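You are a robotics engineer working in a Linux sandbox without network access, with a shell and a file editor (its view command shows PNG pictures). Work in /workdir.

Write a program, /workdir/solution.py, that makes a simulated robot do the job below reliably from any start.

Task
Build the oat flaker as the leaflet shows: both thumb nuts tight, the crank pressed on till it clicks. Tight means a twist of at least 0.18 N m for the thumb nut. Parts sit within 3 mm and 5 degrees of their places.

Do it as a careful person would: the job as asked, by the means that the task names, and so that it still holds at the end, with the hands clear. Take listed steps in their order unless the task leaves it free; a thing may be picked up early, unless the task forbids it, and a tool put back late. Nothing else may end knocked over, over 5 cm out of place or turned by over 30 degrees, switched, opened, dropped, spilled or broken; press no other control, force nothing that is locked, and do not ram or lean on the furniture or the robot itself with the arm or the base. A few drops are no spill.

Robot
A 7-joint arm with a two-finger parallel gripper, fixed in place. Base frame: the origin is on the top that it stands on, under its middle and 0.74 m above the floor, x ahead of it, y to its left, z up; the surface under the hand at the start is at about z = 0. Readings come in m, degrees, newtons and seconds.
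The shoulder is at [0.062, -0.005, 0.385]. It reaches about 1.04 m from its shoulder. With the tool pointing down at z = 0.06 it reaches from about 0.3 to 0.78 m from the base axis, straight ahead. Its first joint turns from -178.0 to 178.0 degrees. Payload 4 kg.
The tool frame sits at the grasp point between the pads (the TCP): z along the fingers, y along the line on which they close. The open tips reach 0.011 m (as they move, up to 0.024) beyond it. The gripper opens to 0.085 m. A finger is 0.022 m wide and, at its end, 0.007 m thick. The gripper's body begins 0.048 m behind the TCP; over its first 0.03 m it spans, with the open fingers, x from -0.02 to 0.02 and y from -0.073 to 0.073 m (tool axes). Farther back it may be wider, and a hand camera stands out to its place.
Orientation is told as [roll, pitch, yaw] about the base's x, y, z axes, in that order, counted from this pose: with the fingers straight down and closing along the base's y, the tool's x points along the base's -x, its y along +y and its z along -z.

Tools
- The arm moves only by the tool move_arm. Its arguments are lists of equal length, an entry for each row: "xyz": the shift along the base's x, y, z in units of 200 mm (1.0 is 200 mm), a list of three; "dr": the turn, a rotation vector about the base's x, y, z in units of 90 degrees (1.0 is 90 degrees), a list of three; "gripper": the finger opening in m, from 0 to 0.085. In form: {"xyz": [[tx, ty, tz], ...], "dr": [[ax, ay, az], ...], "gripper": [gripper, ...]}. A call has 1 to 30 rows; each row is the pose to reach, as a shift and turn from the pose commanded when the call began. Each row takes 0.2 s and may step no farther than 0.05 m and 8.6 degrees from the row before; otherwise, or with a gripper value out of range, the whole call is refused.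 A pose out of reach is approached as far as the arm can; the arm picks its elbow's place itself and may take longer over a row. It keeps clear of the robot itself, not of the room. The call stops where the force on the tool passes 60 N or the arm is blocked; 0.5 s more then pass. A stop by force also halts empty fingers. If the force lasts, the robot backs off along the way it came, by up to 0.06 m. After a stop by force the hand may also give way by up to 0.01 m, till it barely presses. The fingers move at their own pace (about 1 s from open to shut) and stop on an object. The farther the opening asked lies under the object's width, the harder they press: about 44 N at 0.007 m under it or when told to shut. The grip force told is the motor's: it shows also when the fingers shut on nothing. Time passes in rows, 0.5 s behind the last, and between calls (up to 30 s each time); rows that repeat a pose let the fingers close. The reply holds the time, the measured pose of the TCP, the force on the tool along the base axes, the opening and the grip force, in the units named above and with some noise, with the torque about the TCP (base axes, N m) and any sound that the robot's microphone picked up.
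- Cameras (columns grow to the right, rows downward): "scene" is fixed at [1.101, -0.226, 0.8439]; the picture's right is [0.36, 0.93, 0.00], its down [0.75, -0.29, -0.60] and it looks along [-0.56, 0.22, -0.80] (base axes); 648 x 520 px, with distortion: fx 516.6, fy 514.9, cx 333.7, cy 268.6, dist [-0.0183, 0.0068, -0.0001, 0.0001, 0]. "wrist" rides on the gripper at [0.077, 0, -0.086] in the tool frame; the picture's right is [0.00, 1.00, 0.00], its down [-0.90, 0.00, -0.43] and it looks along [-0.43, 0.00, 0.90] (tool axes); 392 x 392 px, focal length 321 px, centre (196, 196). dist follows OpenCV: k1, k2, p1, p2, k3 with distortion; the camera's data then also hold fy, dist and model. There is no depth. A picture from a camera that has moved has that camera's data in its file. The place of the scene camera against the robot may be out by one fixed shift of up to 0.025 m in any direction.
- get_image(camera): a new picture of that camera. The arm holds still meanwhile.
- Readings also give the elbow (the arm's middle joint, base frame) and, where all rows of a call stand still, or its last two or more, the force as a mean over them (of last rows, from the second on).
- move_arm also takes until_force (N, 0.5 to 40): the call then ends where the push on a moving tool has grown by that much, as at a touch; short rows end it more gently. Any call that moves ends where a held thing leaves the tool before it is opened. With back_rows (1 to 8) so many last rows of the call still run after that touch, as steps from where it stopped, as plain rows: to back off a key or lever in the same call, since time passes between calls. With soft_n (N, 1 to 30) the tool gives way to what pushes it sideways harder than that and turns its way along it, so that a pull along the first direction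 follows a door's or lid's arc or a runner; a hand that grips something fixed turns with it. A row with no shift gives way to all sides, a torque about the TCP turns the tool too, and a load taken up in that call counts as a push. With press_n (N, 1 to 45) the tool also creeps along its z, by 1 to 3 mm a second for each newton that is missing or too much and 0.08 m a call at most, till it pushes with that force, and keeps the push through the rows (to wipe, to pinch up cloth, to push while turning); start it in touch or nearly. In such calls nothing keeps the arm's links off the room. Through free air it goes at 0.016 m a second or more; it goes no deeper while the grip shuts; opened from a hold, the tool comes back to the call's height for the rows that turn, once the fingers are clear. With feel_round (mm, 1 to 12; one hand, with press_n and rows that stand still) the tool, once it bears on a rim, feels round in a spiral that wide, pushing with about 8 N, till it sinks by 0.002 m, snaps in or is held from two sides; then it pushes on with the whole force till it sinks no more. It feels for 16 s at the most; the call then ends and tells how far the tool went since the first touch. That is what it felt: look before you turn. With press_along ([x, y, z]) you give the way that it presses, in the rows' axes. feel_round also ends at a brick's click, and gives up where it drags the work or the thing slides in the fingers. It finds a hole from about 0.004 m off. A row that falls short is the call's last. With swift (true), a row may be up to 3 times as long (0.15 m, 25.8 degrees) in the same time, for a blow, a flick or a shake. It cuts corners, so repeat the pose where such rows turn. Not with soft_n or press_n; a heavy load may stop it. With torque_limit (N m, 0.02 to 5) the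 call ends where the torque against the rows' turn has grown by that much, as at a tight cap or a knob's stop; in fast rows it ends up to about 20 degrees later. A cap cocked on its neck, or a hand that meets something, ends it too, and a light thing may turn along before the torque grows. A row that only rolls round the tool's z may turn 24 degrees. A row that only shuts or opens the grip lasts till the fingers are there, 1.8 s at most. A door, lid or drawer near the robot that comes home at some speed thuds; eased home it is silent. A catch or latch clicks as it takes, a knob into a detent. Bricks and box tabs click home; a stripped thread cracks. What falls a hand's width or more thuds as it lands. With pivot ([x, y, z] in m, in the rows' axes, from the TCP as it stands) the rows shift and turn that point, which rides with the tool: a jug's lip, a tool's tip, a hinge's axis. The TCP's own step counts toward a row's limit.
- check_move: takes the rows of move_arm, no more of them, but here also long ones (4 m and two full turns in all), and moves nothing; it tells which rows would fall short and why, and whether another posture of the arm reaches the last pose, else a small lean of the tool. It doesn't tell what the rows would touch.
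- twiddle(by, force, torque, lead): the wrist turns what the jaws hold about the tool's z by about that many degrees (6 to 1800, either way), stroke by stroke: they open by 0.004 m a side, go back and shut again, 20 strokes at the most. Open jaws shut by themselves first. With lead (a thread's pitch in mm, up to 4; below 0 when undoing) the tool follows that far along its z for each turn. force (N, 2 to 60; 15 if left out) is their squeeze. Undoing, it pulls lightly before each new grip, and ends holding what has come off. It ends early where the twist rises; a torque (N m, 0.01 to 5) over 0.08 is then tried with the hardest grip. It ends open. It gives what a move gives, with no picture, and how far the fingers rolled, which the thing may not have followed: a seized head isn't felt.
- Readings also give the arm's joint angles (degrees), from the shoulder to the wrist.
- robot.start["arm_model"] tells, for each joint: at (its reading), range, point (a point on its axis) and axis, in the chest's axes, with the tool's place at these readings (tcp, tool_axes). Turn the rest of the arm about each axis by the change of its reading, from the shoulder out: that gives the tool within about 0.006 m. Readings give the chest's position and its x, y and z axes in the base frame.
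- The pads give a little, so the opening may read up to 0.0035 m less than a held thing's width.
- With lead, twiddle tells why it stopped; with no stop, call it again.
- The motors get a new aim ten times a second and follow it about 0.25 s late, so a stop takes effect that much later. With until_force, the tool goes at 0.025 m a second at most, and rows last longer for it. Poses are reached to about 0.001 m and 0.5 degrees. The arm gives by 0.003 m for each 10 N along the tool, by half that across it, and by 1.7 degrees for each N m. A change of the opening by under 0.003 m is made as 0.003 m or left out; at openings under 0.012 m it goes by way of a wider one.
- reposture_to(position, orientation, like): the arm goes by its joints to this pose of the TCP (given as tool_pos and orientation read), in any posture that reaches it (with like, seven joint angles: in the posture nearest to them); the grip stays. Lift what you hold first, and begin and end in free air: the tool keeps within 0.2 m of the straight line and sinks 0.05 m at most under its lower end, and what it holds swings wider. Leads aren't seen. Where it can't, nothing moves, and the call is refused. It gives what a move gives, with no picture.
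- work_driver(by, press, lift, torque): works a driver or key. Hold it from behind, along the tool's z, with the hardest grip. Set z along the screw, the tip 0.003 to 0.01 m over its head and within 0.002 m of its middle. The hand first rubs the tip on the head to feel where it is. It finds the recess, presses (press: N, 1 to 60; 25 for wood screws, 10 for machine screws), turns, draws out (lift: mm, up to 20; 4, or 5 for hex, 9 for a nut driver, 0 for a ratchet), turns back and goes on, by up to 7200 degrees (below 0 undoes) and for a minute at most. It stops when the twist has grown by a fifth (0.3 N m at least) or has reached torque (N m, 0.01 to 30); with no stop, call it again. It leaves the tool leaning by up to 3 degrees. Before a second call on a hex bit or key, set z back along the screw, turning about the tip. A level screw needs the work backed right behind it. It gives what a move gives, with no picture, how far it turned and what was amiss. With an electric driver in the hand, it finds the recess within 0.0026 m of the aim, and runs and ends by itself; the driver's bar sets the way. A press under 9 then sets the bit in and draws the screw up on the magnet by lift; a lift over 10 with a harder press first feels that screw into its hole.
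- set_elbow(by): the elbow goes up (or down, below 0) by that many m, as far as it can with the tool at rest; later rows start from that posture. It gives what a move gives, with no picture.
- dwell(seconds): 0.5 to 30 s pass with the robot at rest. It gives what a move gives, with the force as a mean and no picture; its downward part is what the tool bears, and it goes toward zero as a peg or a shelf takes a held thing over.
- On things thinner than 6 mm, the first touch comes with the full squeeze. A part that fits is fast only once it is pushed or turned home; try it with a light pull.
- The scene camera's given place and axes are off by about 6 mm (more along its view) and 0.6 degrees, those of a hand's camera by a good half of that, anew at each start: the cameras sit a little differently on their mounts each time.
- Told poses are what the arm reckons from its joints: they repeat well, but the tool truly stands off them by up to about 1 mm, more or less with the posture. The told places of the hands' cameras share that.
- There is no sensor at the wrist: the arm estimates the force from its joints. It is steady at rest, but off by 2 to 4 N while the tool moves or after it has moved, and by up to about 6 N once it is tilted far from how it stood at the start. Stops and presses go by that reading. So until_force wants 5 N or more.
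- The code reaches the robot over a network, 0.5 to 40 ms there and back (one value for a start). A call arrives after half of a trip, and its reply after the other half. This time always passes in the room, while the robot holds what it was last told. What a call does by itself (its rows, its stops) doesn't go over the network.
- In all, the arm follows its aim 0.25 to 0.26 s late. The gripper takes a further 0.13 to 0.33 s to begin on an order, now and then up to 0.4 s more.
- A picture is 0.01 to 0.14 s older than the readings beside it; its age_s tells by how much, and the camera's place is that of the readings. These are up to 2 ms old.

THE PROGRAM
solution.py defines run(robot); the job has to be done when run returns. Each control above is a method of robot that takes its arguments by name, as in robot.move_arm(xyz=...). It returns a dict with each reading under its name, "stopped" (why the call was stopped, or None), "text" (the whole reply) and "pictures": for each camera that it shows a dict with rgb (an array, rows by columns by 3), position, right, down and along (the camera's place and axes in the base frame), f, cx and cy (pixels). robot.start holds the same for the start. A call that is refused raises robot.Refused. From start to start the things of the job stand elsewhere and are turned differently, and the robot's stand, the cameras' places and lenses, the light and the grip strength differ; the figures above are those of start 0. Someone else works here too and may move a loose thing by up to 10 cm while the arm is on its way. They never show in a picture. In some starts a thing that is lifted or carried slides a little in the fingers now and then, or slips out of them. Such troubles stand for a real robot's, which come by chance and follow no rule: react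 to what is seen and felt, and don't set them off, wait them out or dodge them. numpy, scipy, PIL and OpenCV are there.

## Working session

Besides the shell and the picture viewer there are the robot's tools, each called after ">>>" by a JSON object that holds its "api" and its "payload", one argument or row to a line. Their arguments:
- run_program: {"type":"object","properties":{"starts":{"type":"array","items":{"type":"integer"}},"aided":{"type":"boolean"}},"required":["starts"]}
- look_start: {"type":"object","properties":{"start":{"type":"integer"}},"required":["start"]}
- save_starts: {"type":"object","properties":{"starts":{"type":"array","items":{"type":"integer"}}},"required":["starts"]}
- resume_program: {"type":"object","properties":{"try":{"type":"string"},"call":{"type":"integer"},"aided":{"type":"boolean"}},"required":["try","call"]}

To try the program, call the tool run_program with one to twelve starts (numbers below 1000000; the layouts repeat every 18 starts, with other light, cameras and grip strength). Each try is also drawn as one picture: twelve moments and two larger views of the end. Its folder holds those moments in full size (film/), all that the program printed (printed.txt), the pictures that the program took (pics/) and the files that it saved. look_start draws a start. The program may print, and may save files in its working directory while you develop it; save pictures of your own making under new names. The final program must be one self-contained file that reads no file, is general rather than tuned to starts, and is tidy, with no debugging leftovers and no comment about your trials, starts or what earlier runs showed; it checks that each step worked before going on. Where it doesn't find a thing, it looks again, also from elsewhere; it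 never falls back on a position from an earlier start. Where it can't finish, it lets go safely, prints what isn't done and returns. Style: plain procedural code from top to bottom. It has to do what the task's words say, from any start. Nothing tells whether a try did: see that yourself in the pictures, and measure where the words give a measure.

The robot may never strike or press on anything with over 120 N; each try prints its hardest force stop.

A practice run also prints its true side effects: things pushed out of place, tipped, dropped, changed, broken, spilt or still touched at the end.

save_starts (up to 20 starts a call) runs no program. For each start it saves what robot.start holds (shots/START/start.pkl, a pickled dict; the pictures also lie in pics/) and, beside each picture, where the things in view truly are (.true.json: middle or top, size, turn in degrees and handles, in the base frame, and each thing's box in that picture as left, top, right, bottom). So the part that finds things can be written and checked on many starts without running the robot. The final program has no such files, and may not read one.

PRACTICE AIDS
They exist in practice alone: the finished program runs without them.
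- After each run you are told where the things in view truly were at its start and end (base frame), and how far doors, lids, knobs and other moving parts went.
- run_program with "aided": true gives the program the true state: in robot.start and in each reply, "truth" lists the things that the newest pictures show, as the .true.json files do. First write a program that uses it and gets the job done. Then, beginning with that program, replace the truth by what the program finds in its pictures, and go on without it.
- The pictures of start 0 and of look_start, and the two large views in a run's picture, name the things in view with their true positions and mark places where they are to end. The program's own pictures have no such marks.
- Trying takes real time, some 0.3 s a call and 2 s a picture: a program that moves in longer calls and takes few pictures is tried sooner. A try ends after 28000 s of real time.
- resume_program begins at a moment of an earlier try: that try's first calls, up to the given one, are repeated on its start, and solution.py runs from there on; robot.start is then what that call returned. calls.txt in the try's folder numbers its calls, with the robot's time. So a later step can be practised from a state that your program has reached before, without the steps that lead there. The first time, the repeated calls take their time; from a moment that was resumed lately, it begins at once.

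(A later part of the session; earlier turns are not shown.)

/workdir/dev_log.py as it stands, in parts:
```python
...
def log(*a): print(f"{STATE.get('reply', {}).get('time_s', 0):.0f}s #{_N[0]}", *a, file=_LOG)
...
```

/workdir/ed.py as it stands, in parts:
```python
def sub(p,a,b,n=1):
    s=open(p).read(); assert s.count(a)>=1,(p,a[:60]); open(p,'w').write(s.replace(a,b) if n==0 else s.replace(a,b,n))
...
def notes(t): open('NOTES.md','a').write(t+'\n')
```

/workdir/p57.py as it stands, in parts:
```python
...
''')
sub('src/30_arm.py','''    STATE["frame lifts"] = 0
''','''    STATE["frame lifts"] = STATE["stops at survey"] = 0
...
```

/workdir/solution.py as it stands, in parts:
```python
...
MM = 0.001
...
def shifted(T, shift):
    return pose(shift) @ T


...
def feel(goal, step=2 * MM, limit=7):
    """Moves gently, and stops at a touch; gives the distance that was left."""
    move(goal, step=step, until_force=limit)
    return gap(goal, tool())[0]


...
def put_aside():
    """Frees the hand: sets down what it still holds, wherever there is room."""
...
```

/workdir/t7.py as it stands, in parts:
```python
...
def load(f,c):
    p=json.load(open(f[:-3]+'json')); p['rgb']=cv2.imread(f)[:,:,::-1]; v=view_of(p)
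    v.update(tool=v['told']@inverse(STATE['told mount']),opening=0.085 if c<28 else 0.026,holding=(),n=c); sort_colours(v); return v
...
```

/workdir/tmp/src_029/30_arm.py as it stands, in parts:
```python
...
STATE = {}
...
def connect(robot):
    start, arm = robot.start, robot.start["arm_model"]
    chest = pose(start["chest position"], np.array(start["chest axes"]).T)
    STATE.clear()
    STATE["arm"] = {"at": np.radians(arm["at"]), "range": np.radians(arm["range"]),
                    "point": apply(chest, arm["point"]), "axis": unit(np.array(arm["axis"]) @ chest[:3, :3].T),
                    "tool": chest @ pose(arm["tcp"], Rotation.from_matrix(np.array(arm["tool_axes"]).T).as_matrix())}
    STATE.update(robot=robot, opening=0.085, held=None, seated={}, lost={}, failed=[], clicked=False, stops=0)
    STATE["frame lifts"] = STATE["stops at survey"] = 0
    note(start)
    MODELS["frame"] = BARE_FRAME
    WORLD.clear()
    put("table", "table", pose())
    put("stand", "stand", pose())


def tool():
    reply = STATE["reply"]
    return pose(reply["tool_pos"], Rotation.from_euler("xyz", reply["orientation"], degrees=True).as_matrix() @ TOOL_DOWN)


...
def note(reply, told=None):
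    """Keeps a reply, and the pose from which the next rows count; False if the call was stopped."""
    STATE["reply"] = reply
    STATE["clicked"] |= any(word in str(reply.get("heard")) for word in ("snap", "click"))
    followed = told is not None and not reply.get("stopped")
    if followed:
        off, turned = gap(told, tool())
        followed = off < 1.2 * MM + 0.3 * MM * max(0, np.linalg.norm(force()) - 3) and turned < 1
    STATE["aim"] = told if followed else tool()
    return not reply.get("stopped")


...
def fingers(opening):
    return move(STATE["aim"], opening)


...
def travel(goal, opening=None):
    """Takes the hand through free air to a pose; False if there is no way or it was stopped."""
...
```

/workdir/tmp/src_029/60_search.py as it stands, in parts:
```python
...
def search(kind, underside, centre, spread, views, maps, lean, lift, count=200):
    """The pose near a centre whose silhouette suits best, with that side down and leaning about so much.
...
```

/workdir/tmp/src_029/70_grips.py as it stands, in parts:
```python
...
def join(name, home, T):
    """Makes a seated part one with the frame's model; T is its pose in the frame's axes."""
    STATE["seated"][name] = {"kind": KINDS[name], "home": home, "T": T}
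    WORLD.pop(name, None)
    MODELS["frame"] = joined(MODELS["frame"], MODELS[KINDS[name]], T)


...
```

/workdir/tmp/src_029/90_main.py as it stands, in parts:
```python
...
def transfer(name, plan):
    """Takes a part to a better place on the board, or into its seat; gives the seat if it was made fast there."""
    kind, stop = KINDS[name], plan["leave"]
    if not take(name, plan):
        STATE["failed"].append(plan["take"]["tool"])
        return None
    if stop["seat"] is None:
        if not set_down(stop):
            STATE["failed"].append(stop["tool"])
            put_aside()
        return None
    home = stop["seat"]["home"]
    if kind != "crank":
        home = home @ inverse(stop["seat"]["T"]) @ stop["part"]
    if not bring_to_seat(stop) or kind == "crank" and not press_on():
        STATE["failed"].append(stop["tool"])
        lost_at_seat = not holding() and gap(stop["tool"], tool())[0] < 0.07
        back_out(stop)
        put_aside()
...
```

```bash
cd /workdir && cat src/86_nudging* src/87_fastening*; cat dev_log.py
```

```text
# ---------------------------------------------------------------- moving things into a better place

def tips_at(point, R):
    """The tool pose at which the lowest side of the shut finger tips is at a point."""
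    corners = np.array([(x, y, tip_reach(0)) for x in (-0.011, 0.011) for y in (-0.0075, 0.0075)]) @ R.T
    return pose(point - corners[corners[:, 2] < corners[:, 2].min() + MM].mean(0), R)


def can_follow(tools, opening, skip):
    """Whether the hand can go through the tool poses without touching anything but what is skipped."""
    path = np.concatenate([line(a, b, 0.01) for a, b in zip(tools, tools[1:])])
    q, ok = postures(path[0])
    return ok[0] and line_reachable(path, q[0]) and hand_clearance(path, opening, skip) > 1.5 * MM


def steady_frame():
    """Lifts the bare frame a little further onto the board if it stands so far over the edge that a push would tip it."""
    frame, board = WORLD["frame"]["T"], WORLD["board"]["T"]
    across = apply(inverse(board), frame[:3, 3])[1]
    if abs(across) < 0.084 or STATE["seated"] or STATE["frame lifts"] > 1:
        return
    inward = -np.sign(across) * board[:3, 1]
    level = pose((*frame[:2, 3], BOARD_TOP), aligning(frame[:3, 2], Z) @ frame[:3, :3])
    skin = apply(level, BARE_FRAME["skin"])
    far = min(abs(across) - 0.05, 0.039 - gap(frame, STATE["frame at start"])[0])
    while far > 0 and clearance(skin + np.linspace(0.3, 1, 4)[:, None, None] * far * inward, FLOOR + ("frame",)) < 4 * MM:
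        far -= 2 * MM
    walls = sorted([(0.042 * X, 55 * MM, 0.0216), (-0.042 * X, 55 * MM, 0.0216), (0.044 * Y, 32 * MM, 0.0118)],
                   key=lambda wall: frame[:3, :3] @ wall[0] @ inward)
    for (wall, low, thick), lean, facing in itertools.product(walls, (0, 15, -15), (1, -1)) if far > 0.012 else ():
        closing, opening = facing * unit(wall), thick + 0.014
        G = pose(wall + low * Z, spin(closing, lean) @ np.c_[np.cross(Z, closing), closing, -Z]) @ pose(-tip_reach(thick) * Z)
        grip, end = frame @ G, shifted(level, far * inward) @ G
        raised, over = shifted(level, 7 * MM * Z) @ G, shifted(end, 7 * MM * Z)
        if (can_follow([shifted(grip, 0.085 * Z), grip], opening, ())
                and can_follow([grip, raised, over, end, shifted(end, 0.085 * Z)], opening, ("frame",))
                and travel(shifted(grip, 0.085 * Z), opening)):
            STATE["frame lifts"] += 1
            if feel(grip, 4 * MM, 8) < 3 * MM:
                fingers(0)
                if abs(width() - thick) < 4 * MM and move(raised, step=2 * MM):
                    feel(over, 3 * MM, 10)
                    level[:2, 3] = (tool() @ inverse(G))[:2, 3]
                    put("frame", "frame", level)
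                    feel(shifted(level, -MM * Z) @ G, 1.5 * MM, 12)
                fingers(opening)
            move(shifted(tool(), 0.085 * Z), step=0.012)
            if not measure_frame():
                locate_frame()
            return


def drags(name):
    """The shifts that would bring a part into more room or nearer without running it into anything, the best first.

    They keep away from the ends of the table and from its edge opposite the leaflet."""
    skin = apply(WORLD[name]["T"], shape_of(name)["skin"])
    skip = (name, "table") + ("board",) * bool(skin[:, 2].min() > BOARD_TOP - 3 * MM)
    least = min(clearance(skin, skip), 2 * MM) - MM
    back = inverse(WORLD["board"]["T"])
    leaflet_side = np.sign(apply(back, middle_of("leaflet"))[1])
    options = []
    for a, far in itertools.product(range(0, 360, 15), (0.02, 0.04, 0.08, 0.12)):
        shift = far * heading(a)
        middle = middle_of(name) + shift
        if clearance(skin + np.arange(0.005, far + MM, 0.005)[:, None, None] * heading(a), skip) > least:
            u, v, _ = apply(back, middle)
            reach = np.linalg.norm((middle - STATE["arm"]["point"][1])[:2])
            merit = clearance(skin + shift, skip) - 0.03 * far - max(0, reach - 0.68, 0.3 - reach)
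            merit -= 3 * max(0, abs(u) - 0.47, -leaflet_side * v - 0.16, leaflet_side * v - 0.24)
            options.append((merit + RANDOM.uniform(0, 3 * MM), shift))
    return [shift for _, shift in sorted(options, key=lambda option: -option[0])]


def drag(name):
    """Draws a part that no grip reaches into more room, under the shut finger tips; False if it can't be reached.

    They press with their flat end or with a level edge, and beside the part's holes, in which a corner could stick."""
    T, skin = WORLD[name]["T"], apply(WORLD[name]["T"], shape_of(name)["skin"])
    aside = T[:3, :3] @ {"keeper": 0.018 * Y, "bearing": 0.026 * Y, "bridge": 0.027 * X}.get(KINDS[name], ORIGIN)
    aim = middle_of(name) + aside * np.copysign(abs(T[2, 2]) > 0.7, aside[2])
    top = skin[np.argmax(skin[:, 2] - 0.6 * np.linalg.norm((skin - aim)[:, :2], axis=1))]
    top = skin[(np.abs(skin[:, 2] - top[2]) < 2 * MM) & (np.linalg.norm(skin - top, axis=1) < 0.01)].mean(0)
    touches = np.array([tips_at(top, spin(heading(a), tilt) @ spin(Z, a + yaw) @ TOOL_DOWN) for tilt in (0, 15, 25, 35, 45, 55)
                        for a in range(0, 360, 15) for yaw in ((0, 90, 180, 270) if tilt else (0,))])
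    touches = [touch for touch in touches[postures(touches)[1]] if hand_clearance(shifted(touch, 4 * MM * Z), 0) > 1.5 * MM]
    for shift, touch in itertools.product(drags(name)[:10], touches[::1 + len(touches) // 100]):
        touch = shifted(touch, 2.5 * MM * unit(shift))
        above = shifted(touch, 0.04 * Z)
        if (can_follow([above, touch, shifted(touch, shift), shifted(above, shift)], 0, (name,))
                and can_follow([above, shifted(touch, 4 * MM * Z)], 0, ()) and travel(above, 0)):
            feel(shifted(touch, -3 * MM * Z), 3 * MM, 5)
            move(STATE["aim"], rest=3, press_n=8, press_along=(-Z).tolist())
            move(shifted(STATE["aim"], shift), step=3 * MM, press_n=8, press_along=(-Z).tolist())
            move(shifted(tool(), 0.04 * Z), step=0.012)
            put(name, KINDS[name], shifted(T, 0.9 * shift))
            return True
    return False


# ---------------------------------------------------------------- the thumb nuts and the crank

PITCH = 1.25  # mm
THREAD_START = 8.3 * MM  # above a nut's seat


def twist(by, torque):
    """Turns the nut between the fingers; gives how far they rolled with it, and whether the twist rose to the torque."""
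    reply = STATE["robot"].twiddle(by=by, force=15, torque=torque, lead=PITCH if by > 0 else -PITCH)
    note(reply)
    STATE["opening"] = max(width(), 0.038)
    if width() < 0.035:
        fingers(0.038)
    why = str(reply.get("stopped"))
    return reply.get("fingers rolled", 0) * ("nothing" not in why), "rose to the torque" in why


def round_nut(home, height, R):
    """The tool pose, turned much like R, whose pads cover a nut that stands so high above its seat."""
    frame = WORLD["frame"]["T"]
    return pose(apply(frame, home[:3, 3] + (height + 3 * MM + tip_reach(0.0254)) * Z), aligning(R[:, 2], -frame[:3, 2]) @ R)


def screw_down(name, home, height=THREAD_START):
    """Runs the nut that is between the fingers, so high on its stud, down and tightens it; False if it didn't get tight.

    The strokes may drag the frame along, so the hand is centred on the stud anew between them.
    The last stroke asks for more twist than is needed, and the fingers may slip before they give that much."""
    STATE["held"] = None

    def strokes(by, torque):
        nonlocal height
        rolled, rose = twist(by, torque)
        height = max(0, height - rolled / 360 * PITCH * MM)
        put(name, "nut", WORLD["frame"]["T"] @ shifted(home, height * Z))
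        see_frame([snap()])
        settle(round_nut(home, height, tool()[:3, :3]))
        return rolled, rose

    for by in (120, 360, 600, 600, 600, 540, 360):
        rolled, rose = strokes(by, 0.24)
        if rose or rolled < by / 2:
            break
    down = rose and height < 1.7 * MM
    tight = (rose or rolled > 0) and any(strokes(40, torque)[1] or down for torque in (0.34, 0.26, 0.21, 0.19))
    move(tool() @ pose(-BACK_OFF * Z), step=0.012)
    return tight


def screw_again(name, home):
    """Goes back to a nut that is on its stud but not tight in its seat, eases it and screws it down anew."""
    height = np.clip(apply(inverse(WORLD["frame"]["T"]), WORLD[name]["T"][:3, 3])[2] - home[2, 3], 0, THREAD_START)
    tools = np.array([round_nut(home, height, spin(Z, yaw) @ TOOL_DOWN) for yaw in range(0, 360, 30)])
    q, ok = postures(tools)
    goal = tools[np.argmin(np.abs(q[:, 6]) + 10 * ~ok)]
    if not travel(goal @ pose(-BACK_OFF * Z), 0.042) or feel(goal, 4 * MM, 8) > 2 * MM:
        return False
    twist(-200, 0.6)
    return screw_down(name, home, height + 200 / 360 * PITCH * MM)


def press_on():
    """Pushes the held crank along the shaft until it clicks; False if it isn't even on the shaft.

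    After the click the roller is eased back to the middle of its end play."""
    along = -WORLD["frame"]["T"][:3, 0]
    for push in (7, 11):
        feel(shifted(tool(), 9 * MM * along), 1.5 * MM, push)
        if STATE["clicked"]:
            move(shifted(tool(), -2 * MM * along))
            return True
    here = shifted(tool(), -MM * along)
    move(here)
    borne = feel(shifted(here, -6 * MM * Z), 1.5 * MM, 6) > 2 * MM
    move(here)
    return borne and holding()


def push_home(home):
    """Pushes with the finger tips on the hub of the crank that hangs on the shaft; False if it didn't go home."""
    frame = WORLD["frame"]["T"]
    put("crank", "crank", frame @ home)
    STATE["clicked"] = False
    for yaw, lean in itertools.product((180, 0), (0, 15, 30)):
        R = spin(Y, lean) @ spin(Z, yaw) @ TOOL_DOWN
        goal = frame @ pose(home[:3, 3] + (0.033, 0, -0.007) - tip_reach(0) * R[:, 2], R)
        ready = shifted(goal, 0.028 * frame[:3, 0])
        if postures([goal, ready])[1].all() and travel(shifted(ready, 0.04 * Z), 0):
            feel(ready, 4 * MM)
            left = feel(shifted(goal, -8 * MM * frame[:3, 0]), 2 * MM, 8)
            if not STATE["clicked"]:
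                left = feel(shifted(goal, -8 * MM * frame[:3, 0]), MM, 8)
            move(ready, step=0.012)
            move(shifted(ready, 0.05 * Z))
            return STATE["clicked"] or 2 * MM < left < 9 * MM
    return False


def threaded_on(name):
    """The seat of a nut that is on its stud, or of the crank when it is on the shaft; else None."""
    at = apply(inverse(WORLD["frame"]["T"]), WORLD[name]["T"][:3, 3])
    axis = {"nut": Z, "crank": X}.get(KINDS[name])
    for home in free_homes(KINDS[name]) if axis is not None else ():
        off = at - home[:3, 3]
        if np.linalg.norm(np.cross(off, axis)) < 4 * MM and -7 * MM < off @ axis < 13 * MM:
            return home
    return None


import pickle, time, base64, zlib
_LOG = open('log.txt', 'w', buffering=1); _N = [0]; _D = [0]
STOP_AFTER = None
RESUME = None
def log(*a): print(f"{STATE.get('reply', {}).get('time_s', 0):.0f}s #{_N[0]}", *a, file=_LOG)
def f1(v): return '[' + ' '.join(f'{x:.1f}' for x in np.ravel(v)) + ']'
def d6(A, B, axes=np.eye(3)):
    d = difference(A, B); return f"turn{f1(np.degrees(d[:3] @ axes))} shift{f1(1e3 * d[3:] @ axes)}"
_USUAL = ('text', 'time_s', 'tool_pos', 'orientation', 'contact_force', 'mean force', 'wrist_torque', 'width', 'gripper_force', 'joint angles', 'elbow', 'chest position', 'chest axes', 'pictures', 'truth', 'taken')
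class Spy:
    def __init__(s, r): s.r = r; s.start = r.start; s.Refused = r.Refused
    def __getattr__(s, n):
        def call(**k):
            _N[0] += 1; before = tool() if 'reply' in STATE else None
            try: out = getattr(s.r, n)(**k)
            except s.r.Refused as e: _N[0] -= 1; log('REFUSED', n, str(e)[:40], f1(np.degrees(joints())), f1(k.get('like', [])), f1(1e3 * tool()[:3, 3]), f1(1e3 * np.array(k.get('position', [])))); raise
            other = {a: b for a, b in out.items() if not a.startswith(('stopped', 'joints allow')) and a not in _USUAL}
            if n not in ('move_arm', 'get_image', 'reposture_to'): log('  ', n, k, str(out.get('stopped'))[:70], other, 'w', out.get('width'), 'tq', out.get('wrist_torque'))
            elif out.get('stopped') or other or 'short' in out['text'] or 'press_n' in k:
                log('  ', n, 'stopped:', str(out.get('stopped'))[:62], 'F', out.get('contact_force'), 'w', out.get('width'), other)
            if 'press_n' in k or n == 'twiddle': log('     moved (tool axes)', d6(pose(out['tool_pos'], Rotation.from_euler('xyz', out['orientation'], degrees=True).as_matrix() @ TOOL_DOWN), before, before[:3, :3]))
            if n == 'get_image': STATE['last picture'] = out['pictures'][k['camera']]
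            if 'truth' in out: STATE['truth'] = out['truth']
            return out
        return call
def _save(view, tag, extra=()):
    K = 2
    im = cv2.resize(np.clip(view['rgb'], 0, 255).astype(np.uint8), None, fx=K, fy=K, interpolation=cv2.INTER_CUBIC)
    items = [(n, MODELS[t['kind']], t['T'], (255, 0, 255)) for n, t in WORLD.items() if n in KINDS] + [('h', s, T, (0, 255, 0)) for s, T in view['holding']]
    for name, sh, T, col in items:
        idx, c = outline(sh, T, view, (name, id(sh)) if name == 'h' else (name,))
        for u in (pixels(view, apply(T, sh['point'][idx])) + 0.5) * K - 0.5: cv2.circle(im, tuple(int(round(x)) for x in u), 1, col, -1)
    _D[0] += 1; cv2.imwrite(f'd{_N[0]:04d}_{_D[0] % 10}_{tag}.jpg', im[:, :, ::-1], [1, 85])
def _wrap(name, after):
    inner = globals()[name]
    def outer(*a, **k):
        ctx = {'grip': STATE.get('held') and STATE['held']['grip'], 'frame': WORLD.get('frame', {}).get('T'), 't': time.process_time(), 'W': {n: t['T'] for n, t in WORLD.items()}}
        out = inner(*a, **k); after(out, ctx, *a, **k); return out
    globals()[name] = outer
_TRUE = {'frame': 'flaker frame', 'scoop': 'flake scoop', 'bearing': 'bearing bar', 'keeper': 'keeper bar', 'bridge': 'bridge plate', 'lid': 'hopper lid', 'nut': 'thumb nut', 'crank': 'crank handle'}
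def _err(kind, T, axes=np.eye(3)):
    ts = [np.array(t['centre']) for t in STATE.get('truth', ()) if t['name'] == _TRUE.get(kind, kind)]
    m = apply(T, (BARE_FRAME if kind == 'frame' else MODELS[kind])['middle'])
    if not ts: return ''
    t = min((t for t in STATE['truth'] if t['name'] == _TRUE.get(kind, kind)), key=lambda t: np.linalg.norm(t['centre'] - m))
    return 'ERR' + f1(1e3 * (m - t['centre']) @ axes) + f" tilt {angle(T[:3, 0 if kind == 'crank' or 'roller' in kind else 2], Z):.0f}/{t['tilt']}" 
_wrap('see_grip', lambda q, c, v: (log(f"   grip q={q:.2f}", d6(STATE['held']['grip'], c['grip']), _err(STATE['held']['kind'], v['tool'] @ STATE['held']['grip'], v['tool'][:3, :3])), _save(v, 'grip')))
_wrap('see_frame', lambda ok, c, vs: (log('   frame', ok, d6(WORLD['frame']['T'], c['frame'], c['frame'][:3, :3]), _err('frame', WORLD['frame']['T'], vs[-1]['tool'][:3, :3])), len(vs) > 1 or _save(vs[-1], 'frame')))
_wrap('views_round', lambda vs, c, *a, **k: STATE.update({'last views': vs}))
_wrap('recognise', lambda r, c, n, *a, **k: STATE.get('stocked') and log(f"   recognise {n} q={r['quality']:.2f}", (f1(1e3 * apply(r['T'], MODELS[KINDS[n]]['middle'])), f"up {f1(r['T'][2, :3] * 10)}") if r['T'] is not None else ''))
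_wrap('which_way_round', lambda r, c, n, T, vs: log(f"   way round margin {r[1]:.2f} views {len(vs)} turned {gap(r[0], T)[1]:.0f} up {f1(r[0][2, :3] * 10)}"))
_wrap('locate', lambda ok, c, n: log('  locate', n, ok, d6(WORLD[n]['T'], c['W'][n]) if n in WORLD and n in c['W'] else '', _err(KINDS[n], WORLD[n]['T']) if n in WORLD else ''))
_wrap('plan_for', lambda p, c, n: log('  plan', n, p and f"cost {p['cost']:.1f} x{p['transfers']} w{p['hold']['width'] * 1e3:.0f} G{f1(1e3 * inverse(p['hold']['grip'])[:3, 3])} dir{f1(10 * p['hold']['grip'][2, :3])} tilts {angle(p['take']['tool'][:3, 2], -Z):.0f},{angle(p['leave']['tool'][:3, 2], -Z):.0f} open {p['take']['opening'] * 1e3:.0f}", f"{time.process_time() - c['t']:.0f}s"))
_wrap('take', lambda ok, c, n, p: log('  take', n, ok, 'w', width(), 'F', STATE['reply']['gripper_force']))
_wrap('travel', lambda ok, c, *a, **k: ok or log('   travel failed'))
_wrap('feel', lambda left, c, *a, **k: log(f"   feel left {left * 1e3:.1f} F", f1(force())))
for _n in ('set_down', 'put_aside', 'bring_to_seat', 'let_go'): _wrap(_n, lambda ok, c, *a, _n=_n, **k: log('  ' + _n, ok))
def _seat(ok, c, n, home):
    T = STATE['seated'][n]['T'] if ok else inverse(WORLD['frame']['T']) @ WORLD[n]['T'] if n in WORLD and 'frame' in WORLD else home
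    log('  check_seat', n, ok, d6(T, home), STATE.pop('seat fit', ''), _err(KINDS[n], WORLD['frame']['T'] @ T) if 'frame' in WORLD else '')
    for v in STATE['last views']: _save(v, 'seat')
_wrap('check_seat', _seat)
_wrap('join', lambda r, c, n, home, T: n in c['W'] and STATE.update({'seat fit': 'seen ' + d6(inverse(WORLD['frame']['T']) @ c['W'][n], home)}))
def _stock(ok, c):
    STATE['stocked'] = True
    log('stock', ok, 'mount', d6(STATE['mount'], STATE['told mount']), 'missing', [n for n in KINDS if n not in WORLD])
_wrap('take_stock', _stock)
_snap = snap
def snap():
    v = _snap()
    with open('snaps.pkl', 'ab') as f:
        pickle.dump({'n': _N[0], 'pic': STATE['last picture'], 'tool': v['tool'], 'opening': v['opening'], 'held': STATE['held'] and dict(STATE['held']), 'mount': STATE['mount'],
                     'told mount': STATE['told mount'], 'world': {n: dict(t) for n, t in WORLD.items()}, 'seated': dict(STATE['seated'])}, f)
    return v
class TooMany(Exception): pass
_TRIES = [0]; MAX_TRIES = 30
_locate = locate
def locate(name):
    _TRIES[0] += name != 'frame'
    if _TRIES[0] > MAX_TRIES: raise TooMany
    return _locate(name)
_install, _run, _take_stock, _connect = install, run, take_stock, connect
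def _checkpoint(tag):
    keep = {k: v for k, v in STATE.items() if k not in ('robot', 'reply', 'truth', 'last picture', 'last views')}
    pickle.dump((keep, dict(WORLD), {k: v for k, v in STATE['reply'].items() if k != 'pictures'}), open(f"ck_{_N[0]:04d}_{tag.replace(' ', '')}.pkl", 'wb'))
def install(name):
    if name in STATE['seated']: return True
    _checkpoint(name); log('INSTALL', name)
    _TRIES[0] = 0
    try: _install(name)
    except (TooMany, Stuck) as e: log('FAILED', name, repr(e)); raise Stuck('dev: ' + repr(e))
    log('INSTALLED', name)
    if name == STOP_AFTER or name == 'crank': _checkpoint('end')
    if name == STOP_AFTER: raise Stuck('dev stop')
def _restore(robot):
    n, (keep, world, reply) = pickle.loads(zlib.decompress(base64.b64decode(RESUME)))
    _N[0] = n; STATE.clear(); STATE.update(keep, robot=robot, reply=reply); WORLD.clear(); WORLD.update(world)
    STATE.setdefault('failed', []); STATE.setdefault('clicked', False); STATE.setdefault('frame lifts', 0); STATE.setdefault('stops', 0); STATE.setdefault('frame at start', WORLD['frame']['T']); STATE.setdefault('frame at survey', WORLD['frame']['T'])
    for name, part in list(STATE['seated'].items()): join(name, part['home'], part['T'] if abs(part['T'][2, 3] - part['home'][2, 3]) < 1e-6 else part['home'])
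def run(robot):
    global take_stock, connect
    if RESUME: connect, take_stock = _restore, lambda: True
    _run(Spy(robot))
for _n in ('screw_down', 'screw_again', 'press_on', 'push_home', 'drag', 'measure_frame', 'locate_frame'): _wrap(_n, lambda ok, c, *a, _n=_n, **k: log('  ' + _n, ok))
_wrap('find_board', lambda r, c, vs: STATE.get('stocked') and log('  board', d6(WORLD['board']['T'], c['W']['board'])))
```

```bash
cd /workdir && ls runs/029_start72 | grep -v '^d0\|^d1\|^ck' | head -20; head -30 runs/029_start72/calls.txt; grep -c . runs/029_start72/calls.txt; grep -i 'stop\|snap\|click\|thud' runs/029_start72/calls.txt | head -10; cat scan.sh; cat ed.py; du -sh runs; df -h /workdir | tail -1
```

```text
calls.txt
film
film.png
log.txt
pics
printed.txt
snaps.pkl
solution.py
1 1.5 s move_arm
2 5.6 s reposture_to
3 6.6 s move_arm
4 6.6 s get_image
5 9.8 s reposture_to
6 9.9 s get_image
7 12.8 s reposture_to
8 12.9 s get_image
9 15.2 s reposture_to
10 15.3 s get_image
11 17.8 s reposture_to
12 17.9 s get_image
13 21.4 s reposture_to
14 21.5 s get_image
15 24.5 s reposture_to
16 24.6 s get_image
17 38.6 s reposture_to
18 38.6 s get_image
19 41.6 s reposture_to
20 41.6 s get_image
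21 44.4 s reposture_to
22 44.4 s get_image
23 47.5 s reposture_to
24 47.5 s get_image
25 53.0 s move_arm
26 53.0 s get_image
27 55.5 s move_arm
28 55.5 s get_image
29 88.8 s reposture_to
30 88.8 s get_image
558
for r in runs/$1_*; do echo "== ${r:5} $(tail -1 $r/printed.txt | cut -c1-150) | leant $(grep -c 'leant\|blocked' $r/log.txt) slips $(grep -c 'left the tool' $r/log.txt) takeFalse $(grep -c 'take .* False' $r/log.txt) seatFalse $(grep -c 'check_seat .* False' $r/log.txt) locFalse $(grep -c 'locate .* False' $r/log.txt) drags $(grep -c 'drag ' $r/log.txt) maxtries $(awk '/INSTALL /{n=0} /  plan /{n++; if(n>m){m=n; w=$4 $5}} END{print m,w}' $r/log.txt)"; done
def sub(p,a,b,n=1):
    s=open(p).read(); assert s.count(a)>=1,(p,a[:60]); open(p,'w').write(s.replace(a,b) if n==0 else s.replace(a,b,n))
def between(p,a,b,new):
    s=open(p).read(); i=s.index(a); j=s.index(b,i) if b else len(s); open(p,'w').write(s[:i]+new+s[j:])
def notes(t): open('NOTES.md','a').write(t+'\n')
ed.py: sub/between/notes helpers for patching. mkgrips.py RUNS -> tmp/grips.pkl, t25.py = see_grip test
which_way_round widened (t26.py 0|1 n|b tests it; t27.py overlays)
which_way_round now edges only (met + explained): right on all on-edge cases
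NOTE: 024_start12 was NOT a clean success: nut 2 fell off the stud at first twiddle (false slide -> not deep enough), then went on upside down. -> always feel to contact + feel_round for nuts
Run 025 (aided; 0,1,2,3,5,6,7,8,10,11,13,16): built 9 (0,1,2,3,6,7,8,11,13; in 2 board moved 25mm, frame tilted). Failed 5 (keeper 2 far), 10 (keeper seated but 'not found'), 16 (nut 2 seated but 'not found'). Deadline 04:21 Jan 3
025 findings: rolled grips do NOT self-straighten (15deg: stays skewed in pads, 22deg: far finger misses keeper) -> drag far parts nearer instead
025: start 16: frame+board dragged ~20mm during nut 2 (feel_round tipped frame, twiddle off-centre) -> track frame between twiddles, locate_frame after failures, resurvey board when frame moved. start 2: late shove (loaded frame) slid the board -> shove only early. start 10: keeper fell into seat -> check seats when lost over frame
025 more: keeper accepted while still on pin tops (release 5.5+near 2.8) -> go to true seat; restore orientation after feel_round; arm lateral stiffness ~1N/mm; frame has 2mm feet (tilts when 2 feet are off board); see_frame good q>=.62, bad up to .65 -> multi-start; scoop false slide in 025_7 #41; crank grip q low in 025_2 #580,#637
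implemented all 025 fixes (no rolls, drags longer, shove heights/repeat, see_frame multi-start, follow_board, work_in straighten, screw_down tracking, lost_at_seat); backup tmp/src_025
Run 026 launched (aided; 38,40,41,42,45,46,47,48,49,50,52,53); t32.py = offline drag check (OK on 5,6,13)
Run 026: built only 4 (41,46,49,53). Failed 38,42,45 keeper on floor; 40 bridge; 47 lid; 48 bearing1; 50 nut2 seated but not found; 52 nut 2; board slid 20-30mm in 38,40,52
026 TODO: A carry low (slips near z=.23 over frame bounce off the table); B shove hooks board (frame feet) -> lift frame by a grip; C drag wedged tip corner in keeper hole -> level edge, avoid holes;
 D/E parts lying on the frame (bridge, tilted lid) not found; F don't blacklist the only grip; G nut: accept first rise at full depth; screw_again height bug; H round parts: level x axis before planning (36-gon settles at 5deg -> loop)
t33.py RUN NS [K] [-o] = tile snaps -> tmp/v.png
after 026: implemented G, H, D/E wiring in locate, see_grip slide needs q>SURE
implemented A carry(), B steady_frame by grip, C drag level edges; scoop enters from the front (out=93), scoop in which_way_round; judge penalises mid-air; t36.py = why no plan
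Run 027 launched (aided; 54,56,57,58,59,60,63,65,66,67,68,70), backup tmp/src_027; t37.py (drag | 0 | 1) offline carry/drag; t17 steady_frame
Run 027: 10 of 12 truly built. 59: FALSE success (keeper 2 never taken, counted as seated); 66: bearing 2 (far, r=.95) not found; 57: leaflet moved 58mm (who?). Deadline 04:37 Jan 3
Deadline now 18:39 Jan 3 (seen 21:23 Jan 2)
after 027: ground_tones (board+table), unclipping, 'stands out', buried penalty in judge; t42.py 0|1 [runs] = survey regression on 36 recorded runs (11 min; SRC=tmp/src_027 for old)
find_missing (two passes, 12 places); crank approach 2.5mm aside (finger corner landed on its arm). Regression t42: all 36 surveys OK
027_57 was NOT clean: wrist leant on something (up to 169 N!) 4x while going for nut 2; leaflet moved 58mm -> investigate
cause in 57: find_leaflet 81mm off along its length (local optimum)
find_leaflet: dense silhouette search + views of its ends; follow_board also after a bump
Run 029 launched (aided; 72,73,75,77,79,80,82,84,85,87,88,89), backup tmp/src_029; install tries 24. ALWAYS grep logs for 'leant|blocked' (bash scan.sh 029)
Run 029: all 12 built by true end positions, no stops/side effects (nut hidden in 72,73; idle roller in 85 -> check logs)
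7.7G	runs
/dev/vda        252G  9.5G   72G  12% /
```

```bash
cd /workdir && cat runs/029_start72/printed.txt | head; grep -h 'heard' runs/029_start*/log.txt | sed 's/.*heard/heard/' | sort | uniq -c | sort -rn | head -20; grep -h 'stopped:' runs/029_start*/log.txt | sed 's/.*stopped: //; s/ F .*//; s/[0-9.]\+/N/g' | sort | uniq -c | sort -rn | head -20
```

```text
The oat flaker is built.
     12 heard': 'snap'}
      3 heard': 'thud'}
    150 stopped in row N: the force on the tool changed by as much as 
     84 stopped in row N: it sank and bears again, or is held from two
     30 None
      9 stopped in row N: the held thing left the tool; the commanded 
      9 stopped in row N: the force on the tool changed by as much as
      6 the held thing left the tool; the commanded pose is now the me
```

```bash
cd /workdir && grep -h 'leant\|blocked' runs/02*/log.txt | cut -c1-260 | head -12; echo; grep -h 'thud' runs/029*/log.txt | cut -c1-200; echo; grep -h 'twiddle' runs/029_start72/log.txt | cut -c1-250; echo; grep -h 'stopped:' runs/02[4-9]*/log.txt | sed 's/.*stopped: //; s/ F .*//; s/[0-9.]\+/N/g' | sort | uniq -c | sort -rn | head -20
```

```text
378s #201    move_arm stopped: stopped in row 3: the arm was blocked (hand on something outsi F [1.8, 3.3, 0.6] w 0.022 {'stops so far': 1}
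381s #203    move_arm stopped: stopped in row 3: the arm was blocked (hand on something outsi F [-0.5, 1.9, -2.5] w 0.022 {'stops so far': 2}
384s #205    move_arm stopped: stopped in row 4: the arm was blocked (hand on something outsi F [-2.5, 2.7, -1.6] w 0.022 {'stops so far': '4, the hardest at 60 N'}
793s #366    move_arm stopped: stopped in row 5: the arm was blocked (hand on something outsi F [1.8, 3.5, -1.4] w 0.0 {'stops so far': '8, the hardest at 70 N'}
1067s #501    reposture_to stopped: the arm was blocked (hand on something outside); the commanded F [-2.3, 2.3, -2.6] w 0.0389 {'the wrist leant on something, up to 64 N': '', 'hardest press of base, trunk or arm so far': '61 N', 'stops so far': 1}
1071s #502    move_arm stopped: stopped in row 3: the arm was blocked; the commanded pose is n F [-0.6, 3.7, -1.8] w 0.0389 {'the wrist leant on something, up to 34 N': '', 'hardest press of base, trunk or arm so far': '61 N', 'stops so far': 2}
1087s #503    reposture_to stopped: None F [-0.3, 3.6, 0.6] w 0.0389 {'the wrist leant on something, up to 11 N': '', 'hardest press of base, trunk or arm so far': '61 N', 'stops so far': 2}
1164s #527    move_arm stopped: stopped in row 4: the arm was blocked; the commanded pose is n F [1.4, 3.2, 0.7] w 0.0389 {'the wrist leant on something, up to 169 N': '', 'hardest press of base, trunk or arm so far': '61 N', 'stops so far': 3}
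1303s #569    move_arm stopped: stopped in row 3: the arm was blocked (hand on something outsi F [1.3, 3.9, 0.0] w 0.0389 {'the wrist leant on something, up to 61 N': '', 'hardest press of base, trunk or arm so far': '61 N', 'stops so far': 4}
1342s #585    reposture_to stopped: None F [3.3, 14.1, -1.8] w 0.0389 {'the wrist leant on something, up to 6 N': '', 'hardest press of base, trunk or arm so far': '61 N', 'stops so far': 4}

109s #41    move_arm stopped: stopped in row 4: the held thing left the tool; the commanded  F [-1.8, 0.5, 0.8] w 0.0 {'heard': 'thud'}
483s #250    reposture_to stopped: the held thing left the tool; the commanded pose is now the me F [3.3, 1.4, -1.4] w 0.0 {'heard': 'thud'}
1111s #489    move_arm stopped: stopped in row 4: the held thing left the tool; the commanded  F [-0.8, 0.5, -0.3] w 0.0 {'heard': 'thud'}

642s #360    twiddle {'by': 120, 'force': 15, 'torque': 0.24, 'lead': 1.25} None {'fingers rolled': 120.0, 'strokes': 2} w 0.0383 tq [0.06, -0.18, 0.11]
651s #363    twiddle {'by': 360, 'force': 15, 'torque': 0.24, 'lead': 1.25} None {'fingers rolled': 360.0, 'strokes': 4} w 0.0383 tq [0.08, -0.01, 0.05]
685s #366    twiddle {'by': 600, 'force': 15, 'torque': 0.24, 'lead': 1.25} None {'fingers rolled': 600.0, 'strokes': 5} w 0.0383 tq [0.19, -0.12, 0.14]
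735s #370    twiddle {'by': 600, 'force': 15, 'torque': 0.24, 'lead': 1.25} None {'fingers rolled': 600.0, 'strokes': 5} w 0.0383 tq [0.0, 0.01, 0.14]
793s #373    twiddle {'by': 600, 'force': 15, 'torque': 0.24, 'lead': 1.25} the twist at the wrist rose to the torque asked for {'fingers rolled': 472.0, 'strokes': 5} w 0.0383 tq [0.18, -0.08, -0.01]
839s #377    twiddle {'by': 40, 'force': 15, 'torque': 0.34, 'lead': 1.25} None {'fingers rolled': 40.0, 'strokes': 2} w 0.0375 tq [0.12, 0.02, 0.06]
947s #436    twiddle {'by': 120, 'force': 15, 'torque': 0.24, 'lead': 1.25} None {'fingers rolled': 120.0, 'strokes': 2} w 0.0383 tq [0.11, -0.26, 0.02]
957s #440    twiddle {'by': 360, 'force': 15, 'torque': 0.24, 'lead': 1.25} None {'fingers rolled': 360.0, 'strokes': 3} w 0.0383 tq [0.26, -0.21, -0.02]
991s #443    twiddle {'by': 600, 'force': 15, 'torque': 0.24, 'lead': 1.25} None {'fingers rolled': 600.0, 'strokes': 4} w 0.0383 tq [-0.03, 0.06, 0.13]
1041s #447    twiddle {'by': 600, 'force': 15, 'torque': 0.24, 'lead': 1.25} None {'fingers rolled': 600.0, 'strokes': 5} w 0.0383 tq [0.08, 0.06, 0.01]
1100s #450    twiddle {'by': 600, 'force': 15, 'torque': 0.24, 'lead': 1.25} the twist at the wrist rose to the torque asked for {'fingers rolled': 452.0, 'strokes': 5} w 0.0383 tq [-0.02, -0.02, 0.03]
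1146s #454    twiddle {'by': 40, 'force': 15, 'torque': 0.34, 'lead': 1.25} the twist at the wrist rose to the torque asked for {'fingers rolled': 2.0, 'strokes': 2} w 0.0383 tq [0.03, -0.02, -0.02]

    527 stopped in row N: the force on the tool changed by as much as 
    457 None
    330 stopped in row N: it sank and bears again, or is held from two
     36 stopped in row N: the force on the tool changed by as much as
     27 stopped in row N: the held thing left the tool; the commanded 
     23 the held thing left the tool; the commanded pose is now the me
      5 stopped in row N: the arm was blocked (hand on something outsi
      3 the force on the tool passed its limit at N N (the readings a
      2 stopped in row N: the arm was blocked; the commanded pose is n
      1 the arm was blocked (hand on something outside); the commanded
      1 stopped in row N: the force on the tool passed its limit at N
```

```bash
cd /workdir && cat > t50.py <<'E'
import re,glob,sys
for f in sorted(glob.glob('runs/02[4-9]*/log.txt')):
    cur=[];tot=0
    for l in open(f):
        m=re.search(r"twiddle \{'by': (-?\d+), 'force': \d+, 'torque': ([\d.]+).*?\} (.*?) \{'fingers rolled': (-?[\d.]+), 'strokes': (\d+)",l)
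        if m:
            by,tq,why,r,s=m.groups(); tot+=float(r)
            if float(tq)!=0.24 or why!='None': cur.append(f"{tot:.0f}:{tq}{'R' if 'rose to the torque' in why else '-' if why=='None' else '?'+why[:25]}/{s}")
        if 'screw_down' in l:
            g=re.findall(r'take nut.* F ([\d.]+)',open(f).read())
            print(f[5:-8].replace('start',''),g[-1] if g else '',' '.join(cur),l.split()[-1]); cur=[];tot=0
E
python t50.py | tail -80
```

```text
025_0 43.6 2182:0.24R/5 2222:0.34-/2 2222:0.26R/2 True
025_1 39.6 2151:0.24R/4 2153:0.34R/2 True
025_1 39.6 2161:0.24R/4 2163:0.34R/2 True
025_11 42.6 2142:0.24R/4 2144:0.34R/2 True
025_11 42.6 2142:0.24R/4 2144:0.34R/2 True
025_13 34.3 2170:0.24R/5 2210:0.34-/2 2210:0.26R/2 True
025_13 34.3 2142:0.24R/4 2182:0.34-/1 2183:0.26R/2 True
025_16 28.0 2142:0.24R/4 2143:0.34R/2 True
025_16 28.0 2142:0.24R/4 2182:0.34-/1 2203:0.26?the grip shut on nothing/1 2203:0.21?the jaws are shut, and ho/0 False
025_2 28.6 2132:0.24R/4 2172:0.34-/1 2212:0.26-/2 2213:0.21R/2 True
025_2 28.6 2142:0.24R/4 2182:0.34-/1 2222:0.26-/2 2222:0.21R/2 True
025_3 25.8 2142:0.24R/4 2182:0.34-/2 2211:0.26R/2 True
025_3 25.8 2142:0.24R/4 2182:0.34-/1 2222:0.26-/2 2233:0.21R/2 True
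025_6 30.8 2161:0.24R/5 2162:0.34R/2 True
025_6 30.8 2142:0.24R/4 2144:0.34R/2 True
025_7 40.0 2132:0.24R/4 2133:0.34R/2 True
025_7 40.0 2142:0.24R/4 2144:0.34R/2 True
025_8 44.0 2151:0.24R/4 2153:0.34R/2 True
025_8 44.0 2161:0.24R/4 2162:0.34R/2 True
026_41 26.7 2152:0.24R/5 2179:0.34R/2 True
026_41 26.7 2162:0.24R/5 2202:0.34-/2 2242:0.26-/1 2243:0.21R/2 True
026_46 29.4 2142:0.24R/5 2144:0.34R/2 True
026_46 29.4 2181:0.24R/6 2182:0.34R/2 True
026_47 35.8 2142:0.24R/5 2143:0.34R/2 True
026_47 35.8 2132:0.24R/5 2134:0.34R/2 True
026_49 42.9 2146:0.24R/5 2147:0.34R/2 True
026_49 42.9 2142:0.24R/5 2143:0.34R/2 True
026_50 33.8 2151:0.24R/5 2191:0.34-/2 2231:0.26-/2 2232:0.21R/2 True
026_50 33.8 2162:0.24R/5 2202:0.34-/1 2242:0.26-/2 2282:0.21-/1 2322:0.19-/2 False
026_50 33.8 -200:0.6-/2 -80:0.24?the grip shut on nothing/0 False
026_50 33.8 -200:0.6-/2 -80:0.24?the grip shut on nothing/0 False
026_52 38.7 2141:0.24R/5 2142:0.34R/2 True
026_53 41.0 2142:0.24R/5 2144:0.34R/2 True
026_53 41.0 2132:0.24R/5 2133:0.34R/2 True
027_54 31.5 2152:0.24R/5 2192:0.34-/2 True
027_54 31.5 2132:0.24R/5 2133:0.34R/2 True
027_56 30.2 2142:0.24R/5 2182:0.34-/2 True
027_56 30.2 2152:0.24R/5 2192:0.34-/2 True
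027_57 32.3 2142:0.24R/5 2182:0.34-/2 True
027_57 32.3  True
027_58 34.6 2132:0.24R/5 2153:0.34R/2 True
027_58 34.6 2142:0.24R/5 2143:0.34R/2 True
027_59 28.9 2152:0.24R/5 2192:0.34-/2 True
027_59 28.9 2381:0.24R/5 2421:0.34-/2 True
027_60 41.8 2142:0.24R/5 2144:0.34R/2 True
027_60 41.8 2132:0.24R/5 2134:0.34R/2 True
027_63 29.0 2152:0.24R/5 2192:0.34-/2 True
027_63 29.0 2141:0.24R/5 2181:0.34-/1 True
027_65 32.7 2181:0.24R/6 2221:0.34-/1 True
027_65 32.7 2192:0.24R/6 2193:0.34R/2 True
027_67 38.6 2179:0.24R/6 2181:0.34R/2 True
027_67 38.6 2181:0.24R/6 2183:0.34R/2 True
027_68 31.7 2142:0.24R/5 2143:0.34R/2 True
027_68 31.7 2161:0.24R/5 2162:0.34R/2 True
027_70 32.8 2142:0.24R/5 2143:0.34R/2 True
027_70 32.8 2152:0.24R/5 2159:0.34R/2 True
029_72 33.8 2152:0.24R/5 2192:0.34-/2 True
029_72 33.8 2132:0.24R/5 2134:0.34R/2 True
029_73 33.2 2152:0.24R/5 2192:0.34-/2 True
029_73 33.2 2136:0.24R/5 2138:0.34R/2 True
029_75 41.3 2142:0.24R/5 2143:0.34R/2 True
029_75 41.3 2141:0.24R/5 2143:0.34R/2 True
029_77 40.2 2151:0.24R/5 2152:0.34R/2 True
029_77 40.2 2162:0.24R/5 2163:0.34R/2 True
029_79 26.8 2132:0.24R/5 2172:0.34-/2 True
029_79 26.8 2152:0.24R/5 2192:0.34-/1 True
029_80 35.1 2152:0.24R/5 2154:0.34R/2 True
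029_80 35.1 2162:0.24R/5 2202:0.34-/1 True
029_82 32.0 2142:0.24R/5 2144:0.34R/2 True
029_82 32.0 2142:0.24R/5 2182:0.34-/1 True
029_84 37.3 2141:0.24R/5 2142:0.34R/2 True
029_84 37.3 2161:0.24R/5 2163:0.34R/2 True
029_85 37.1 2132:0.24R/5 2134:0.34R/2 True
029_85 37.1 2163:0.24R/5 2164:0.34R/2 True
029_87 43.5 2151:0.24R/5 2152:0.34R/2 True
029_87 43.5 2141:0.24R/5 2143:0.34R/2 True
029_88 37.5 2142:0.24R/5 2143:0.34R/2 True
029_88 37.5 2131:0.24R/5 2153:0.34R/2 True
029_89 28.4 2152:0.24R/5 2153:0.34R/2 True
029_89 28.4 2141:0.24R/5 2181:0.34-/2 True
```

```bash
cd /workdir && cp -r src tmp/src_029b && python - <<'E'
from ed import *
sub('src/30_arm.py','''    STATE["clicked"] |= any(word in str(reply.get("heard")) for word in ("snap", "click"))
''','''    STATE["clicked"] |= any(word in str(reply.get("heard")) for word in ("snap", "click"))
    if "left the tool" in str(reply.get("stopped")) and STATE["held"]:
        print(f"The {STATE['held']['kind']} has slipped out of the fingers.")
    if any(words in str(reply.get("text")) for words in ("was blocked", "leant on", "passed its limit")):
        print("The arm has met something in its way.")
        STATE["stops"] += 1
''')
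sub('src/30_arm.py','''    note(start)
''','''    note(start)
    STATE["parked"] = tool()
''')
sub('src/90_main.py','''def run(robot):''','''def withdraw():
    """Takes the hand up, well clear of everything, and back to where it began."""
    feel(shifted(tool(), 0.05 * Z), 5 * MM)
    travel(shifted(tool(), Z * max(0, 0.34 - tool()[2, 3])))
    travel(STATE["parked"])


def run(robot):''')
sub('src/90_main.py','''            put_aside()
    feel(shifted(tool(), 0.05 * Z), 5 * MM)''','''            put_aside()
    withdraw()''')
notes('after 029: withdraw(), operator messages for slips and knocks in note()')
E
python build.py --final && wc solution.py && python - <<'E'
import ast,re
s=open('solution.py').read(); t=ast.parse(s)
defs=[n.name for n in ast.walk(t) if isinstance(n,(ast.FunctionDef,ast.ClassDef))]+[x.id for n in t.body if isinstance(n,ast.Assign) for y in n.targets for x in ast.walk(y) if isinstance(x,ast.Name)]
print('unused',[d for d in defs if len(re.findall(r'\b'+d+r'\b',s))<2])
import collections
print('dups',[k for k,v in collections.Counter(n.name for n in t.body if isinstance(n,ast.FunctionDef)).items() if v>1])
L=s.split('\n'); print('max',max(map(len,L)),'>120:',sum(len(l)>120 for l in L),'>128:',[i+1 for i,l in enumerate(L) if len(l)>128])
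for n in ast.walk(t):
    if isinstance(n,ast.FunctionDef):
        names=[x.id for x in ast.walk(n) if isinstance(x,ast.Name) and isinstance(x.ctx,ast.Load)]
        for a in n.args.args:
            if a.arg not in names: print('unused arg',n.name,a.arg)
        for x in ast.walk(n):
            if isinstance(x,ast.Name) and isinstance(x.ctx,ast.Store) and x.id not in names and x.id!='_': print('unused var',n.name,x.id)
print([l for l in L if 'print(' in l or 'open(' in l or 'truth' in l])
E
python - <<'E'
import pickle,glob,numpy as np
z=[(f.split('/')[1],pickle.load(open(f,'rb'))['tool_pos']) for f in sorted(glob.glob('shots/*/start.pkl'))]
a=np.array([p for _,p in z]); print(len(a),a.min(0),a.max(0))
E
```

```text
  2362  15521 118125 solution.py
unused ['run']
dups []
max 130 >120: 36 >128: [1726, 1812]
['        print(f"The {STATE[\'held\'][\'kind\']} has slipped out of the fingers.")', '        print("The arm has met something in its way.")', '        print("The oat flaker is built.")', '        print(f"Stopped: {reason}. Not fitted:", ", ".join(name for name in ORDER if name not in STATE["seated"]))']
36 [ 0.0145 -0.4514  0.2765] [0.558 0.474 0.384]
```

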